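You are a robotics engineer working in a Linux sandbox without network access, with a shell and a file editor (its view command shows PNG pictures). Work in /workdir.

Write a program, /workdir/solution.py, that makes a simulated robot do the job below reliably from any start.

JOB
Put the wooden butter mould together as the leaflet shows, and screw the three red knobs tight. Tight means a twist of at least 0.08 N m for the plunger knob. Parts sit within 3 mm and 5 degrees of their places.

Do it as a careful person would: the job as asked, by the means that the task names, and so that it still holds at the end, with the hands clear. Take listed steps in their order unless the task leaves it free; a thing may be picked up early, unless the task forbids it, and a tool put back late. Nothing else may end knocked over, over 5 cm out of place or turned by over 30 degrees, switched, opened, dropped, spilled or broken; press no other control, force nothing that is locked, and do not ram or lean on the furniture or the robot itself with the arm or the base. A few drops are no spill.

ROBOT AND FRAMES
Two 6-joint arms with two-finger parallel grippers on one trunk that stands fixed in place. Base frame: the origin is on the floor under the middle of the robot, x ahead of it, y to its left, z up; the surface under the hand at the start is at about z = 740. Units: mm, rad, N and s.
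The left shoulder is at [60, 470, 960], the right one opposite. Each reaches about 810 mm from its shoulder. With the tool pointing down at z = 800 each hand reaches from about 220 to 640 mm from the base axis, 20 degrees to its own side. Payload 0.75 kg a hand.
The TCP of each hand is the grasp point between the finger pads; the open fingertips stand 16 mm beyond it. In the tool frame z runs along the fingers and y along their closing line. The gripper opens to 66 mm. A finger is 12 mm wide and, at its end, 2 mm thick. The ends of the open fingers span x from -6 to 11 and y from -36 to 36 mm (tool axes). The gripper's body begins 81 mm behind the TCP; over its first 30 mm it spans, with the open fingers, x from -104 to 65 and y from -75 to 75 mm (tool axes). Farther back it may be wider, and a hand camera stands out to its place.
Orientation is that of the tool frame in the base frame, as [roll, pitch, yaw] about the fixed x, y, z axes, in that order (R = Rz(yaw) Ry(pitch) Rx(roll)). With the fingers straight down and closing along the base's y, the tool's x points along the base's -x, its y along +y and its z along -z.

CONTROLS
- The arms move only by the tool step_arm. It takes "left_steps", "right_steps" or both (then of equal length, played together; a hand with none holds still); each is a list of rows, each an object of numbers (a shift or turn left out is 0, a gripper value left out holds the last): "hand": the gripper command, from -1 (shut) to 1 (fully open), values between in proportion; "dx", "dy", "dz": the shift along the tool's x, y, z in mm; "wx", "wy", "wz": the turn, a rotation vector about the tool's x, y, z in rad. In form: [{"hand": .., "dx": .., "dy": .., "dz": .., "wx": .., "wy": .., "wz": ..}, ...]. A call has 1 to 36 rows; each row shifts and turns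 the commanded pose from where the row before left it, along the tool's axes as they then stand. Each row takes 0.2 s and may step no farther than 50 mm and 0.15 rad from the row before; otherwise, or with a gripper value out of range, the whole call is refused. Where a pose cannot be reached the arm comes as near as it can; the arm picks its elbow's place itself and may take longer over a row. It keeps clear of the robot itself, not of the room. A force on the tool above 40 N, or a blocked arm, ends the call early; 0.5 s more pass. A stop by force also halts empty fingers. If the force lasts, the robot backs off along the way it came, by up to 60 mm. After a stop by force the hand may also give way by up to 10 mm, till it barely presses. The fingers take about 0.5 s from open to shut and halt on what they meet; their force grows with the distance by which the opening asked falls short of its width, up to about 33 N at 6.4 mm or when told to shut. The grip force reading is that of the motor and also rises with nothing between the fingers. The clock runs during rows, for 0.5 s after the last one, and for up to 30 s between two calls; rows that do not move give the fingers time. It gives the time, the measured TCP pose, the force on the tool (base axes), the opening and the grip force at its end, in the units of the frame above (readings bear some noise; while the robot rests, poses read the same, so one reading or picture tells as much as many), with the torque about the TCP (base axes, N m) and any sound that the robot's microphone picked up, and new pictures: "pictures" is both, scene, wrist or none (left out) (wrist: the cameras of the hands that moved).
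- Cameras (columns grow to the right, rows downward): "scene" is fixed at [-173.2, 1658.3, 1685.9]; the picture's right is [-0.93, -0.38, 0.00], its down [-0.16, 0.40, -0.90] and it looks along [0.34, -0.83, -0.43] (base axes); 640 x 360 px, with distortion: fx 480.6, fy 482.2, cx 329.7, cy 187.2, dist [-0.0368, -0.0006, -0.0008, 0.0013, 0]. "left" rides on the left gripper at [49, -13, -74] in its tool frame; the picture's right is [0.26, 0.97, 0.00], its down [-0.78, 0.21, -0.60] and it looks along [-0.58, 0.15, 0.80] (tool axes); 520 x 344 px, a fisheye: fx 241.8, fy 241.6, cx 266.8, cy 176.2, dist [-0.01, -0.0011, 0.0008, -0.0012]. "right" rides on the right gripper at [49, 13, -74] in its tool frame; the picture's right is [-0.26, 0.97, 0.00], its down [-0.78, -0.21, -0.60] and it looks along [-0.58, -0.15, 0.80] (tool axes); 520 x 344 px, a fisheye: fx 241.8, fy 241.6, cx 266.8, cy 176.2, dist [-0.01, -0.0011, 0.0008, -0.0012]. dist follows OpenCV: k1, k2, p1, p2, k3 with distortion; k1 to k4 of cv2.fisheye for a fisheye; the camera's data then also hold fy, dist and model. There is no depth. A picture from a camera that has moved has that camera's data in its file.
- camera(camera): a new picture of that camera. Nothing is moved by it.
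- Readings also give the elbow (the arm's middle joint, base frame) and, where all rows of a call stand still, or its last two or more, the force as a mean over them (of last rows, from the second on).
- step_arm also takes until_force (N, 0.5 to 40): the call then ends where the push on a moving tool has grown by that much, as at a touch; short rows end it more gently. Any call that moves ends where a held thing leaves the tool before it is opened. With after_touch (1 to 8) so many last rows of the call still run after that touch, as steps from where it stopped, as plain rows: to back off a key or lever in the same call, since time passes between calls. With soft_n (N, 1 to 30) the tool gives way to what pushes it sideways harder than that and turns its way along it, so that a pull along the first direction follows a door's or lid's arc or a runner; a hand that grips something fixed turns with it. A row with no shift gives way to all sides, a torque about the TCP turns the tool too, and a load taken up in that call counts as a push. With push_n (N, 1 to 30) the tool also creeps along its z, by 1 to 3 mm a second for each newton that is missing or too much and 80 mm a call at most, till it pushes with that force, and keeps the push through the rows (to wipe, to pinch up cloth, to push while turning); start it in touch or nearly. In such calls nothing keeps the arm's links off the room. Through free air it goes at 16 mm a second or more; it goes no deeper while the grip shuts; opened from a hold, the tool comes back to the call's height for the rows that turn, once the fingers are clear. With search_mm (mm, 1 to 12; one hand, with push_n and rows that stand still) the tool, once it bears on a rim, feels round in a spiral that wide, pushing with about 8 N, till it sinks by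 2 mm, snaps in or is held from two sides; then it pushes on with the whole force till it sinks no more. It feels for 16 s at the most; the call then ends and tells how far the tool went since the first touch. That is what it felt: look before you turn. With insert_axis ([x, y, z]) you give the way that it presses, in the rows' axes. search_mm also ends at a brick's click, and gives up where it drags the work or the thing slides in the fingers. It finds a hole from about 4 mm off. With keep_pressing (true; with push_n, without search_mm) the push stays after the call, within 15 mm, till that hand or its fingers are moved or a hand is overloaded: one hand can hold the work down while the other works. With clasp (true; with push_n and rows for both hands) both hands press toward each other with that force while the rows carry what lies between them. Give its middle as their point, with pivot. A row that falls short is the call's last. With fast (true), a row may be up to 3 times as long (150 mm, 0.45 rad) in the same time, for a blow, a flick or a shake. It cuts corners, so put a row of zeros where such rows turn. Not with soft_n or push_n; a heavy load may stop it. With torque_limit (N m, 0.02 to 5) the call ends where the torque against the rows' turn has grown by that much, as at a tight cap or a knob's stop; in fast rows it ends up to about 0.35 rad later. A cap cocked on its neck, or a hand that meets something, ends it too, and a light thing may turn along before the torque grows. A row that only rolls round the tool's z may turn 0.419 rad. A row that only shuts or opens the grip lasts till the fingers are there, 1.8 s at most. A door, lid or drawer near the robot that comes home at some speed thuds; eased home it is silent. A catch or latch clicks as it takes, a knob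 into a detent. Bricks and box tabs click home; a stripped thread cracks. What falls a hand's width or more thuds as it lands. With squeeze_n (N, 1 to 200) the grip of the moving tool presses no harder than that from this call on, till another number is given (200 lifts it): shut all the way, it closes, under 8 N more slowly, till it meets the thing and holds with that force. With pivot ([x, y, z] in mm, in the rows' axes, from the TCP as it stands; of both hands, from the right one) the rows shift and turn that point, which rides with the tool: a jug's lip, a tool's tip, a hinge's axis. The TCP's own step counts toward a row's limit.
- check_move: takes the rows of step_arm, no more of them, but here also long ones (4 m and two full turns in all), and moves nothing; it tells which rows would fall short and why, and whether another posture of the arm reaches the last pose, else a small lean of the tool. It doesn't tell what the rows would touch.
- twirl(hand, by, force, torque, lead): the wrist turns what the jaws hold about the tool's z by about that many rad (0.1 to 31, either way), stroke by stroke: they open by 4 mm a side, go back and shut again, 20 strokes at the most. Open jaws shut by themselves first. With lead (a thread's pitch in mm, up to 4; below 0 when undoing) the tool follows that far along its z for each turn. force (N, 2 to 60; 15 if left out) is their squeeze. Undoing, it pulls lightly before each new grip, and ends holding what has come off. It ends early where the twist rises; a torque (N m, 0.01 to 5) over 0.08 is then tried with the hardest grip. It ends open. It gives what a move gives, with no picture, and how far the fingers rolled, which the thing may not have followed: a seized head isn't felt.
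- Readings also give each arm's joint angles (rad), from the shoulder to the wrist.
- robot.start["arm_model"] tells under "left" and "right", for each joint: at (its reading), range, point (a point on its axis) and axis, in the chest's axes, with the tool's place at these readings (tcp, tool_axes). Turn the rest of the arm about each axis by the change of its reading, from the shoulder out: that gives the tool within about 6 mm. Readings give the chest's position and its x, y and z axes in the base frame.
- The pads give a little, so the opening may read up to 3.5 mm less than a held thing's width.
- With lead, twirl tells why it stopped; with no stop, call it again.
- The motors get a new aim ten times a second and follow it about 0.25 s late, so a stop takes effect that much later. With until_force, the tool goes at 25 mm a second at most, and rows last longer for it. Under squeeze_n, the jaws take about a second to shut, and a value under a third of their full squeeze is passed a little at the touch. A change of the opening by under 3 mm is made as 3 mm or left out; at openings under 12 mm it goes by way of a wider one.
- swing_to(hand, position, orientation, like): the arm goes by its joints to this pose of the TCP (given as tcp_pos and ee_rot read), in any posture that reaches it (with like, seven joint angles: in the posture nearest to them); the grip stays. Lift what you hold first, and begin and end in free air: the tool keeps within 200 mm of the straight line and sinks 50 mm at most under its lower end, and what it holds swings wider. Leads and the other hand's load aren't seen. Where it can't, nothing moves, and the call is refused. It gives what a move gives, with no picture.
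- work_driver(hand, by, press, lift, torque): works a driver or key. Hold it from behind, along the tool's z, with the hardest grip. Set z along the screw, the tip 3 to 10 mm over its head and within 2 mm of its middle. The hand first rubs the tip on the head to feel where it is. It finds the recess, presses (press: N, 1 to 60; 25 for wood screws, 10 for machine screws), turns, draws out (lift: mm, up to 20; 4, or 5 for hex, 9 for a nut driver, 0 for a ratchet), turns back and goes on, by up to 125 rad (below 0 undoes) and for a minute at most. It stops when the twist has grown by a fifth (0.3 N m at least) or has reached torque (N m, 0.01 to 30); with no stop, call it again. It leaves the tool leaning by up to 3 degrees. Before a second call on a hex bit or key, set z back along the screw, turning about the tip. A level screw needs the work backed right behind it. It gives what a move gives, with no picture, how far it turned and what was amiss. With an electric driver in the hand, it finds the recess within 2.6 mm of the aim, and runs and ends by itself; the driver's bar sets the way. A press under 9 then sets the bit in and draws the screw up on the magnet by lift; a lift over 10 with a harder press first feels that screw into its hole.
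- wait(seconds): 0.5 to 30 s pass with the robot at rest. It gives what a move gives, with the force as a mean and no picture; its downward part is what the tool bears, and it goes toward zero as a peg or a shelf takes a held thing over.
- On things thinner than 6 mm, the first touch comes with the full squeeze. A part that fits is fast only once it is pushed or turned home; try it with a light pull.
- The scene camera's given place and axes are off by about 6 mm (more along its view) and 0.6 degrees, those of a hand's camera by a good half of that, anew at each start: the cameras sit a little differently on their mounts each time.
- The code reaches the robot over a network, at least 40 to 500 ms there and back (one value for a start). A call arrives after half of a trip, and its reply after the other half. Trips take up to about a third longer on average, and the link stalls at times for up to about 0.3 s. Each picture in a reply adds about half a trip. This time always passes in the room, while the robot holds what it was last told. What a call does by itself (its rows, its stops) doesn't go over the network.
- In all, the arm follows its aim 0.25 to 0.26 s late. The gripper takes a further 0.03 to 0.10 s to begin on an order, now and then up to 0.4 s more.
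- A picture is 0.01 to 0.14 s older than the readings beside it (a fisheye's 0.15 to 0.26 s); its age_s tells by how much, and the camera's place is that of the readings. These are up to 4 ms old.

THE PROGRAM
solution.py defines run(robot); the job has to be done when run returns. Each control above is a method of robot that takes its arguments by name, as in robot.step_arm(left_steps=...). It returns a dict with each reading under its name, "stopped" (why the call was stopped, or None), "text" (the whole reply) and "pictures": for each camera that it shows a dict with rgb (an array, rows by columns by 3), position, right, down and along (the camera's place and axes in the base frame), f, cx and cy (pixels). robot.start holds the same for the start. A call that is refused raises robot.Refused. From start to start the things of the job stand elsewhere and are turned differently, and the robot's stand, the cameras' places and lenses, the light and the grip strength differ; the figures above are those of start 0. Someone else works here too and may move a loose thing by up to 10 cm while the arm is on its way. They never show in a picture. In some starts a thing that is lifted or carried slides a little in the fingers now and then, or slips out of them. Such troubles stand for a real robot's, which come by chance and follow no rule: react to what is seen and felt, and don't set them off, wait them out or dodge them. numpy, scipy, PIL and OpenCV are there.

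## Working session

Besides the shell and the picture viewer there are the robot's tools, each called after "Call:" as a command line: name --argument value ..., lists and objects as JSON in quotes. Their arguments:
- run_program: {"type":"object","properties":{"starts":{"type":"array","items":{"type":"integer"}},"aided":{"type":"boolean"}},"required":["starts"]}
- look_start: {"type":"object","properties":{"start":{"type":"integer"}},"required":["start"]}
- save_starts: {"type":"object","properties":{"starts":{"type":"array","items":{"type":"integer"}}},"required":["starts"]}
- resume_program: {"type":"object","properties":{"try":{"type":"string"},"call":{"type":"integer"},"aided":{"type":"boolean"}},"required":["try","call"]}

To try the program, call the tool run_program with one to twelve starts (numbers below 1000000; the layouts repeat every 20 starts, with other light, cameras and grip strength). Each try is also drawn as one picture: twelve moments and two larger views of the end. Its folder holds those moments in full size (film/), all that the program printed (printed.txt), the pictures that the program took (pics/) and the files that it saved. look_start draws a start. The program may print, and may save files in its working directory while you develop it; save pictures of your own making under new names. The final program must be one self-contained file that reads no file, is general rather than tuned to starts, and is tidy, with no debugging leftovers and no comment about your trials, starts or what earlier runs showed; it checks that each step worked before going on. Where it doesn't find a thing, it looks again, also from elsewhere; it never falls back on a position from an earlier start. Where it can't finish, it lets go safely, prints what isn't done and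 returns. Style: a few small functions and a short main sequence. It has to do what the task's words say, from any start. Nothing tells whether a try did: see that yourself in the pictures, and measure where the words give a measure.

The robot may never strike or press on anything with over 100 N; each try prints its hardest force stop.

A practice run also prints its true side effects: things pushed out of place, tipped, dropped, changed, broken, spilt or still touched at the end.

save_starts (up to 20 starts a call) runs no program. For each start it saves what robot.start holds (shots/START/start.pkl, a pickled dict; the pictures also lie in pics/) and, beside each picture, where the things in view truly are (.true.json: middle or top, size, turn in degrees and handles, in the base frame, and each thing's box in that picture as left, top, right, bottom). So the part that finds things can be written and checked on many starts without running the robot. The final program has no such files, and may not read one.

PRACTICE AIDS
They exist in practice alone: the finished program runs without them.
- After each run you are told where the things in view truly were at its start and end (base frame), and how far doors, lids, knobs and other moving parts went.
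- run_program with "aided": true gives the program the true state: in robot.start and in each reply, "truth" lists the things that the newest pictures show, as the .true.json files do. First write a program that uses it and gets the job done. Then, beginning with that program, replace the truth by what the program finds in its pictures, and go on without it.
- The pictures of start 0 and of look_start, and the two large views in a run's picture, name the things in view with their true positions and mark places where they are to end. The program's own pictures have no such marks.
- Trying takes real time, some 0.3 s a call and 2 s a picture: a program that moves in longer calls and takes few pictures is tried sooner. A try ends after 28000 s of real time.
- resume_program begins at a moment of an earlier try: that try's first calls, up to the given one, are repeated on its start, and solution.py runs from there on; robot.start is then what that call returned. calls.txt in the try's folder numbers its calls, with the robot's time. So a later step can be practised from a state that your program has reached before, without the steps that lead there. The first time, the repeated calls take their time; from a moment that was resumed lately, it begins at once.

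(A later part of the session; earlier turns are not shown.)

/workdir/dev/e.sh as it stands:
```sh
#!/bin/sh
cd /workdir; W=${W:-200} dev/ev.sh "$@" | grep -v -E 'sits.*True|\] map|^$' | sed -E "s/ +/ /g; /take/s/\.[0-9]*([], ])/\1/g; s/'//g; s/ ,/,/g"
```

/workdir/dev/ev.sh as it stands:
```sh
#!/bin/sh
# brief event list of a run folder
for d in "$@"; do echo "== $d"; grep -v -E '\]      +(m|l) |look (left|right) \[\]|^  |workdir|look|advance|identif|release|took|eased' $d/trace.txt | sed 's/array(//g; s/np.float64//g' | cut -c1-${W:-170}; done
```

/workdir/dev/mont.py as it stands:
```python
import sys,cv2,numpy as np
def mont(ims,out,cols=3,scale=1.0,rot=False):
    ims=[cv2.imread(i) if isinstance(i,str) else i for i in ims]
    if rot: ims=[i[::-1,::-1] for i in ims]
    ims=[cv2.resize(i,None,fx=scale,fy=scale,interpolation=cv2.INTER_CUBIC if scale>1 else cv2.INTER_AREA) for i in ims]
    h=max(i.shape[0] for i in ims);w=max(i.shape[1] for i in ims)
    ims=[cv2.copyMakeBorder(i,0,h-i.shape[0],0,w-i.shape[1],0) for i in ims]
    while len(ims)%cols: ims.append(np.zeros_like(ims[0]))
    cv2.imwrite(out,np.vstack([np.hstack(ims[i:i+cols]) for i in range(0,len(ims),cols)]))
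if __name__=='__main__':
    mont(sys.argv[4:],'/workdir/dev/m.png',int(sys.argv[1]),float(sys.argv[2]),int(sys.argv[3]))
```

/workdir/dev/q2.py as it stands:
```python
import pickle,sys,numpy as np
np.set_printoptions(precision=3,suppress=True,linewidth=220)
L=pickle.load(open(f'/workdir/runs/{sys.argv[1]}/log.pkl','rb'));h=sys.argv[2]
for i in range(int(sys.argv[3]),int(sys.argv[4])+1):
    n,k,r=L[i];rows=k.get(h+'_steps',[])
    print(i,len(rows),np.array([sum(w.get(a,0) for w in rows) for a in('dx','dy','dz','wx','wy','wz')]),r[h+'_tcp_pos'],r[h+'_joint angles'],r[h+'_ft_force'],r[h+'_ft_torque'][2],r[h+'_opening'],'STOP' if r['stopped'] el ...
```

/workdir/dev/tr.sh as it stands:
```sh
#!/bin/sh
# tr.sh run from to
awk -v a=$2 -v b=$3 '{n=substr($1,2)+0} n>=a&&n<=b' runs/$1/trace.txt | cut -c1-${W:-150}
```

View /workdir/dev/m.png

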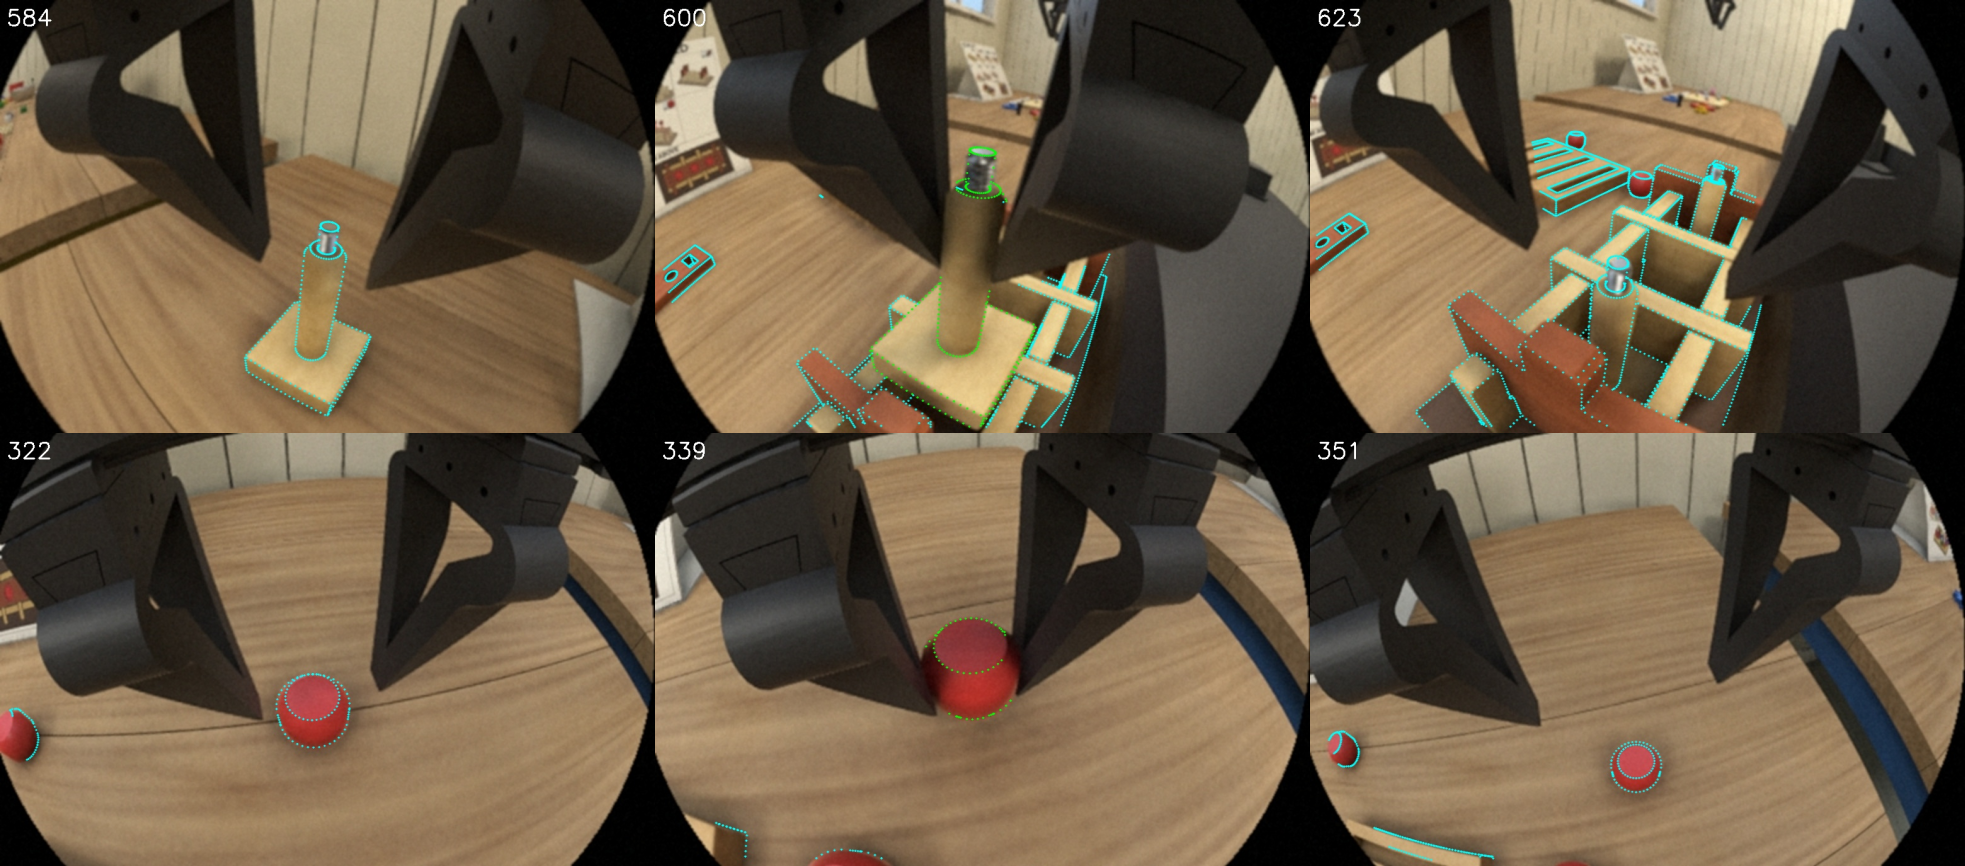

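```bash
cd /workdir; dev/tr.sh 026_start47 515 530 | cut -c1-150;  python3 dev/q2.py 026_start47 left 515 529 | cut -c1-190; python3 dev/q2.py 026_start17 right 258 263| cut -c1-190; python3 dev/mont.py 3 0.63 0 $(ls runs/026_start47/ov_05[124]* | sed -n '1p;3,4p') $(ls runs/026_start17/ov_02[67]* | tail -3)
```

```text
[515 t648]        l [ 0.4  -0.85  3.48  0.   -0.91 -0.1 ] Fz 8.5 lead [-3.  5. -0. -6. -7.  5.]
[516 t648]        l [ 1.25 -1.45  2.58 -0.21 -1.13 -0.15] Fz 15.7 lead [ -3.   8.   5.  -8. -10.   4.]
[516 t648]   BLOCKED 2.6 in 20 Fz 15.7 [ 1.25 -1.45  2.58 -0.21 -1.13 -0.15]
[516 t648] PRINT Trying again: the plunger does not go in.
[520 t655]   look left ['base']
[520 t655]      m plunger False [ 0.25  0.77 25.56] [-0. -0.  0. -0.  0. -0.]
[520 t655]      m plunger False [ 0.29  0.97 14.62] [-0.  0.  0. -0. -0.  0.]
[521 t656]        l [-0.33  0.77 12.8   0.18  0.2   0.05] Fz 2.2 lead [ 1. -2. -1.  2. -8.  2.]
[522 t657]        l [0.09 0.18 6.12 0.21 0.24 0.03] Fz 2.0 lead [ 0. -3.  0.  2. -9.  1.]
[523 t658]        l [ 0.36 -0.2   3.04  0.12  0.17  0.03] Fz 3.5 lead [ 0. -3. -0.  3. -6.  0.]
[524 t658]        l [ 0.27 -0.12  2.08  0.12  0.18  0.02] Fz 2.7 lead [ -0.  -1.   1.   3. -10.  -0.]
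[525 t659]        l [ 0.46 -0.39 -0.25  0.03  0.11  0.02] Fz 4.0 lead [-1. -1.  1.  3. -7. -1.]
[525 t659]   eased -0.2 in 5 Fz 4.0 [ 0.46 -0.39 -0.25  0.03  0.11  0.02]
[525 t659] release plunger
[529 t664]   look left ['base', 'plunger']
[529 t664]      m plunger False [0.22 0.67 9.15] [ 0.  0.  0. -0. -0. -0.]
[529 t664]      m plunger False [0.2  0.75 1.42] [ 0.  0. -0. -0.  0. -0.]
[529 t664] locate base
515 1 [-0.173 -0.718  6.445  0.    -0.     0.   ] [274.2, 49.5, 832.0] [1.119, 0.611, 0.0, 1.447, -0.047, 1.155, -0.028] [1.8, 0.9, 8.5] 0.01 14.8 
516 1 [ 0.76  -0.159  3.506  0.    -0.     0.   ] [274.4, 49.3, 830.9] [1.119, 0.611, 0.0, 1.45, -0.049, 1.147, -0.028] [1.5, -0.6, 15.7] -0.01 14.8 
517 7 [  -1.835    9.414 -101.848   -0.014   -0.05    -0.017] [274.9, 50.7, 901.1] [1.119, 0.517, 0.0, 1.365, -0.051, 1.335, -0.024] [0.6, -0.5, -4.9] 0.01 14.8 
518 5 [138.053  81.293  19.89    0.013   0.036  -0.041] [291.8, 205.6, 904.0] [0.878, 0.154, 0.0, 1.92, -0.052, 1.152, -0.213] [5.0, -6.3, -1.6] 0.07 14.8 
519 6 [-5.167 -3.882 91.101  0.013  0.032  0.01 ] [290.5, 207.5, 825.0] [0.874, 0.305, 0.0, 2.016, -0.054, 0.906, -0.213] [0.7, -1.0, 2.1] 0.04 14.8 
520 1 [0. 0. 0. 0. 0. 0.] [290.4, 207.4, 824.2] [0.874, 0.307, 0.0, 2.016, -0.054, 0.906, -0.213] [0.2, -0.5, 3.2] 0.04 14.8 
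521 1 [-2.967  0.34   6.753 -0.001 -0.006  0.001] [291.6, 206.4, 816.8] [0.873, 0.326, 0.0, 2.016, -0.054, 0.883, -0.213] [-2.0, 0.9, 2.2] 0.04 14.8 
522 1 [-1.291 -0.287  6.252  0.    -0.     0.001] [292.5, 205.4, 810.8] [0.873, 0.344, 0.0, 2.016, -0.054, 0.866, -0.213] [0.7, -0.3, 2.0] 0.0 14.8 
523 1 [-0.231 -0.111  3.018  0.    -0.     0.   ] [292.9, 204.9, 808.1] [0.873, 0.351, 0.0, 2.018, -0.054, 0.855, -0.213] [0.6, -1.0, 3.5] 0.01 14.8 
524 1 [ 0.004 -0.392  1.978  0.    -0.     0.   ] [292.5, 205.2, 806.6] [0.873, 0.353, 0.0, 2.019, -0.054, 0.852, -0.213] [0.5, -0.6, 2.7] -0.01 14.8 
525 1 [-0.029 -0.315  1.975  0.    -0.     0.   ] [292.3, 205.5, 804.1] [0.873, 0.358, 0.0, 2.021, -0.054, 0.843, -0.213] [1.4, -1.1, 4.0] 0.01 14.8 
526 2 [0. 0. 0. 0. 0. 0.] [292.3, 205.2, 803.7] [0.873, 0.358, 0.0, 2.025, -0.054, 0.838, -0.213] [0.6, -2.2, 2.6] 0.0 33.7 
527 6 [ -0.019   5.208 -78.733  -0.012  -0.032  -0.012] [291.8, 207.5, 867.0] [0.873, 0.218, 0.0, 1.972, -0.052, 1.038, -0.216] [-0.1, -1.2, -4.6] -0.05 33.7 
528 2 [0. 0. 0. 0. 0. 0.] [292.6, 206.7, 868.1] [0.873, 0.218, 0.0, 1.967, -0.052, 1.042, -0.216] [-0.9, 0.3, -4.5] -0.02 65.9 
529 1 [0. 0. 0. 0. 0. 0.] [292.6, 206.7, 868.1] [0.873, 0.218, 0.0, 1.967, -0.052, 1.042, -0.216] [0.7, 0.8, -5.2] 0.01 65.9 
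258 1 [ 1.48  -0.786  1.043  0.003  0.004 -0.   ] [498.8, -235.6, 828.2] [0.522, 0.62, 0.0, 1.445, -0.089, 1.028, 0.702] [2.4, 1.5, 3.1] -0.03 29.1 
259 2 [0. 0. 0. 0. 0. 0.] [498.9, -235.6, 828.2] [0.522, 0.62, 0.0, 1.445, -0.089, 1.026, 0.702] [2.3, 2.1, 4.3] 0.0 20.8 
260 8 [ -16.503    0.373 -111.529   -0.023   -0.034    0.005] [499.5, -236.6, 915.3] [0.52, 0.515, 0.0, 1.318, -0.084, 1.271, 0.679] [-1.1, 0.0, -4.7] 0.0 20.8 
261 19 [-29.654 328.211  10.927  -0.106   0.022  -1.826] [352.3, -31.1, 916.7] [0.986, 0.63, 0.0, 1.112, -0.01, 1.367, -0.084] [2.2, 3.2, 1.0] 0.02 0.0 STOP
262 2 [0. 0. 0. 0. 0. 0.] [352.3, -31.1, 916.7] [0.986, 0.63, 0.0, 1.112, -0.01, 1.367, -0.084] [2.5, 3.3, 0.4] 0.01 29.1 
263 5 [ -5.196  -1.287 -67.385   0.005  -0.05    0.003] [352.2, -31.3, 968.5] [0.986, 0.592, 0.0, 1.004, -0.009, 1.494, -0.084] [-1.6, -0.7, -4.4] 0.02 29.1 
```

View /workdir/dev/m.png

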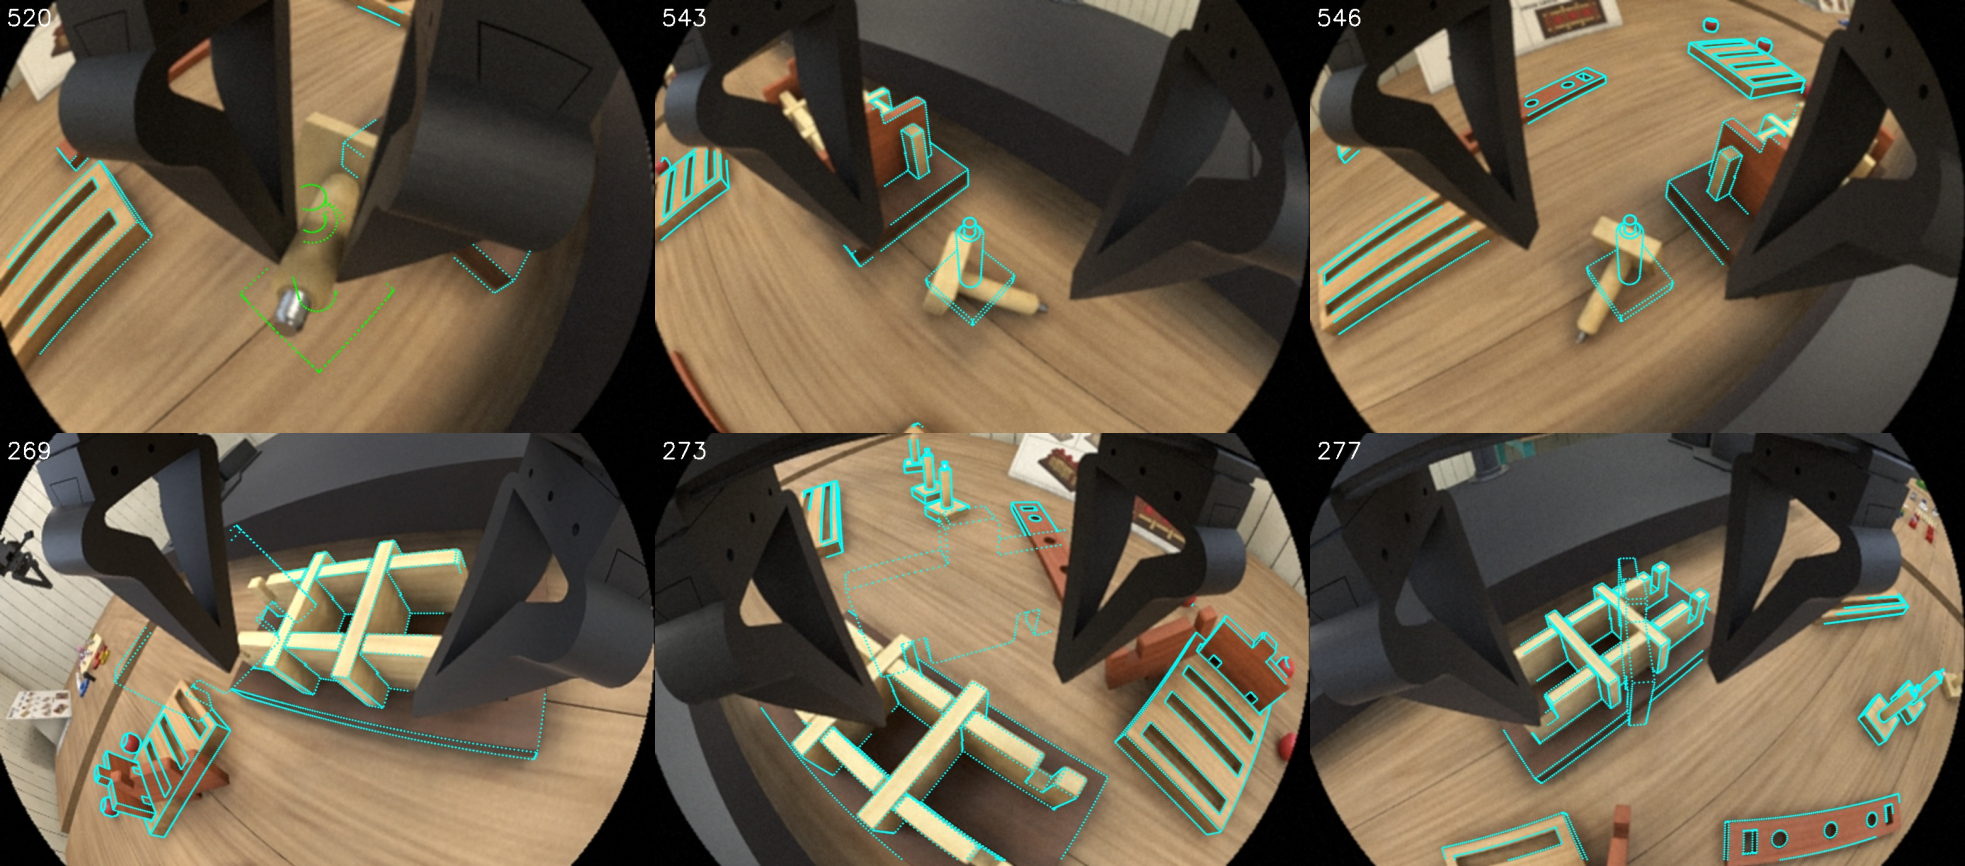

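```bash
cd /workdir; dev/e.sh runs/026_start20 | sed -n '12,42p' | grep -v -E 'twist|torque grew' | cut -c1-150; dev/tr.sh 026_start20 516 516 | cut -c1-120;dev/tr.sh 026_start20 610 610 | cut -c1-120; dev/tr.sh 026_start20 1006 1010 | grep knob| cut -c1-140; python3 dev/q2.py 026_start20 left 431 435 | cut -c1-170; python3 dev/q2.py 026_start22 right 894 897 | cut -c1-170; python3 dev/mont.py 3 0.63 0 runs/026_start20/ov_{0516,0610,1010}.jpg $(ls runs/026_start20/ov_05[3-6]* | head -3)
```

```text
[131 t265] locate base
[140 t282] located base [314.29 -43.41 740. -0. 0. 61.15]
[140 t282] take (side, left, [503, 410, 748 ]), tilt, 10, goal, [341, -58, 756 ]))
[179 t333] take (side, left, [545, 409, 748 ]), tilt, 0, goal, [286, -28, 756 ]))
[216 t374] BLOCKED 6.8 in 13 Fz 7.9 [ 0.17 -1.11 6.75 -0.04 0.33 0.12]
[240 t399] take (divider, right, [ 456, -193, 748 ]), tilt, 0, goal, [297, -70, 763 ]))
[280 t449] take (divider, right, [ 501, -192, 748 ]), tilt, 0, goal, [328, -16, 763 ]))
[324 t498] take (end, right, [ 545, -192, 748 ]), tilt, 0, goal, [ 268, -125, 763 ]))
[367 t544] take (end, right, [ 587, -192, 748 ]), tilt, 5, goal, [359, 38, 763 ]))
[415 t593] take (plunger, left, [774, 243, 740 ]), tilt, 55, goal, [500, 180, 740]))
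[434 t618] TEXT step_arm None [left hand out of reach, approached as far as the arm can: row 1 (row 1: joint 2 at its end (1 is at the shoulder); shor
[434 t618] PRINT Trying again: the left arm stopped (out of reach).
[434 t618] take (plunger, left, [774, 243, 740 ]), tilt, 55, goal, [530, 210, 740]))
[467 t666] take (plunger, left, [530, 210, 740 ]), tilt, 15, goal, [284, -98, 763 ]))
[511 t715] take (plunger, left, [774, 243, 740]), tilt, 55, goal, [530, 210, 740]))
[516 t727] PRINT Trying again: the plunger is not where it was.
[516 t727] locate plunger
[527 t749] located plunger [741.92 407.92 740.02 -0.11 -0.01 133.37]
[527 t749] take (plunger, left, [741, 407, 740]), tilt, 30, goal, [500, 180, 740]))
[554 t788] BLOCKED 2.3 in 5 Fz 7.5 [ 3.63 -0.44 2.31 -0.26 -0.53 0.43]
[557 t792] take (plunger, left, [503, 179, 740 ]), tilt, 0, goal, [343, 10, 763 ]))
[605 t839] take (plunger, left, [775, 243, 739]), tilt, 60, goal, [500, 180, 740]))
[610 t851] PRINT Trying again: the plunger is not where it was.
[610 t851] locate plunger
[662 t965] located plunger [263.31 278.13 740.13 -0.03 -0.11 157.32]
[662 t965] take (plunger, left, [263, 278, 740]), tilt, 0, goal, [313, -43, 763 ]))
[696 t1034] take (yoke, left, [636, 104, 740 ]), tilt, 20, goal, [516, 128, 740 ]))
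[732 t1074] locate yoke
[741 t1094] located yoke [515.58 129.86 739.77 1.01 1.28 81.08]
[741 t1094] take (yoke, left, [515, 129, 739]), tilt, 1, goal, [313, -43, 826 ]))
[770 t1139] BLOCKED 17.9 in 4 Fz 15.8 [ 0.07 -1.33 17.94 1.93 0.89 0.11]
[516 t727]   look left []
[516 t727]      m plunger False [0.14 0.03 2.94] [ 0. -0.  0.  0. -0. -0.]
[516 t727]      m plunger False [ 0.16  0.02 24.84] [-0.  0.  0. -0. -0.  0.]
[516 t727] PRINT Trying again: the plunger is not where it was.
[516 t727] locate plunger
[610 t851]   look left []
[610 t851]      m plunger False [0.21 0.36 2.87] [-0. -0.  0.  0.  0. -0.]
[610 t851]      m plunger False [ 0.23  0.22 21.43] [ 0.  0.  0.  0. -0.  0.]
[610 t851] PRINT Trying again: the plunger is not where it was.
[610 t851] locate plunger
[1006 t1445]   look right ['knob']
[1006 t1445]      m knob True [0.65 0.98 0.84] [ 0.2   0.3  -3.53 -0.    0.   -0.  ]
[1006 t1445]      m knob True [0.53 0.98 6.87] [-1.93 -0.83  0.72 -0.37 -0.66 -0.21]
[1006 t1445] advance knob
[1006 t1445]   sits knob False [  5.22   0.74   9.72  -3.49 -12.47  42.61] [ 1.65  4.02  9.72 11.02 -6.27 12.73]
[1006 t1445] take ('knob', 'right', array([347.13,  16.16, 851.72]), 'tilt', 10, 'goal', array([345.47,  12.14, 842.  ]))
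[1010 t1457]      m knob False [0.48 0.98 1.5 ] [ 0. -0.  0.  0. -0. -0.]
[1010 t1457]      m knob False [0.48 0.98 1.04] [ 0.  0.  0. -0.  0. -0.]
[1010 t1457] PRINT Trying again: the knob is not where it was.
[1010 t1457] locate knob
431 1 [ 0.886 -1.321  2.089 -0.001 -0.    -0.   ] [767.2, 227.8, 808.3] [0.401, 1.225, 0.0, 0.628, -0.682, 0.44, 0.771] [-13.4, 6.4, 3.6] -0.1 33.9 
432 1 [ 0.575 -1.169  1.781 -0.001 -0.    -0.   ] [768.0, 227.8, 808.9] [0.401, 1.225, 0.0, 0.627, -0.689, 0.438, 0.78] [1.2, -1.2, 2.1] 0.13 33.9 
433 1 [ 1.767 -1.38   1.822 -0.    -0.    -0.   ] [768.1, 227.9, 808.3] [0.401, 1.225, 0.0, 0.632, -0.702, 0.433, 0.796] [2.2, -1.1, 1.7] 0.11 33.9 
434 1 [ 0.913 -1.708  1.26  -0.     0.    -0.   ] [767.9, 228.0, 807.8] [0.401, 1.225, 0.0, 0.634, -0.703, 0.431, 0.796] [3.4, -1.5, 1.6] 0.16 33.9 
435 2 [0. 0. 0. 0. 0. 0.] [767.9, 228.0, 807.8] [0.401, 1.225, 0.0, 0.634, -0.703, 0.431, 0.796] [3.5, -1.6, 1.5] 0.11 33.9 
894 1 [ 1.662 -0.819  0.331 -0.002  0.003  0.   ] [644.6, -146.2, 768.5] [0.428, 1.215, 0.0, 0.559, 0.311, 1.016, -0.686] [2.6, 0.8, 2.7] 0.06 42.8 
895 1 [ 0.049 -1.07   1.952 -0.    -0.    -0.   ] [644.7, -146.8, 767.9] [0.428, 1.216, 0.0, 0.56, 0.311, 1.014, -0.689] [2.6, 1.5, 3.0] 0.02 42.8 
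896 1 [-0.201 -0.963  2.081 -0.    -0.    -0.   ] [644.7, -146.8, 767.9] [0.428, 1.216, 0.0, 0.56, 0.311, 1.014, -0.689] [2.8, 2.5, 3.2] 0.04 42.8 
897 2 [0. 0. 0. 0. 0. 0.] [644.7, -146.8, 767.9] [0.428, 1.216, 0.0, 0.56, 0.311, 1.014, -0.689] [3.0, 1.1, 2.3] 0.04 42.8 
```

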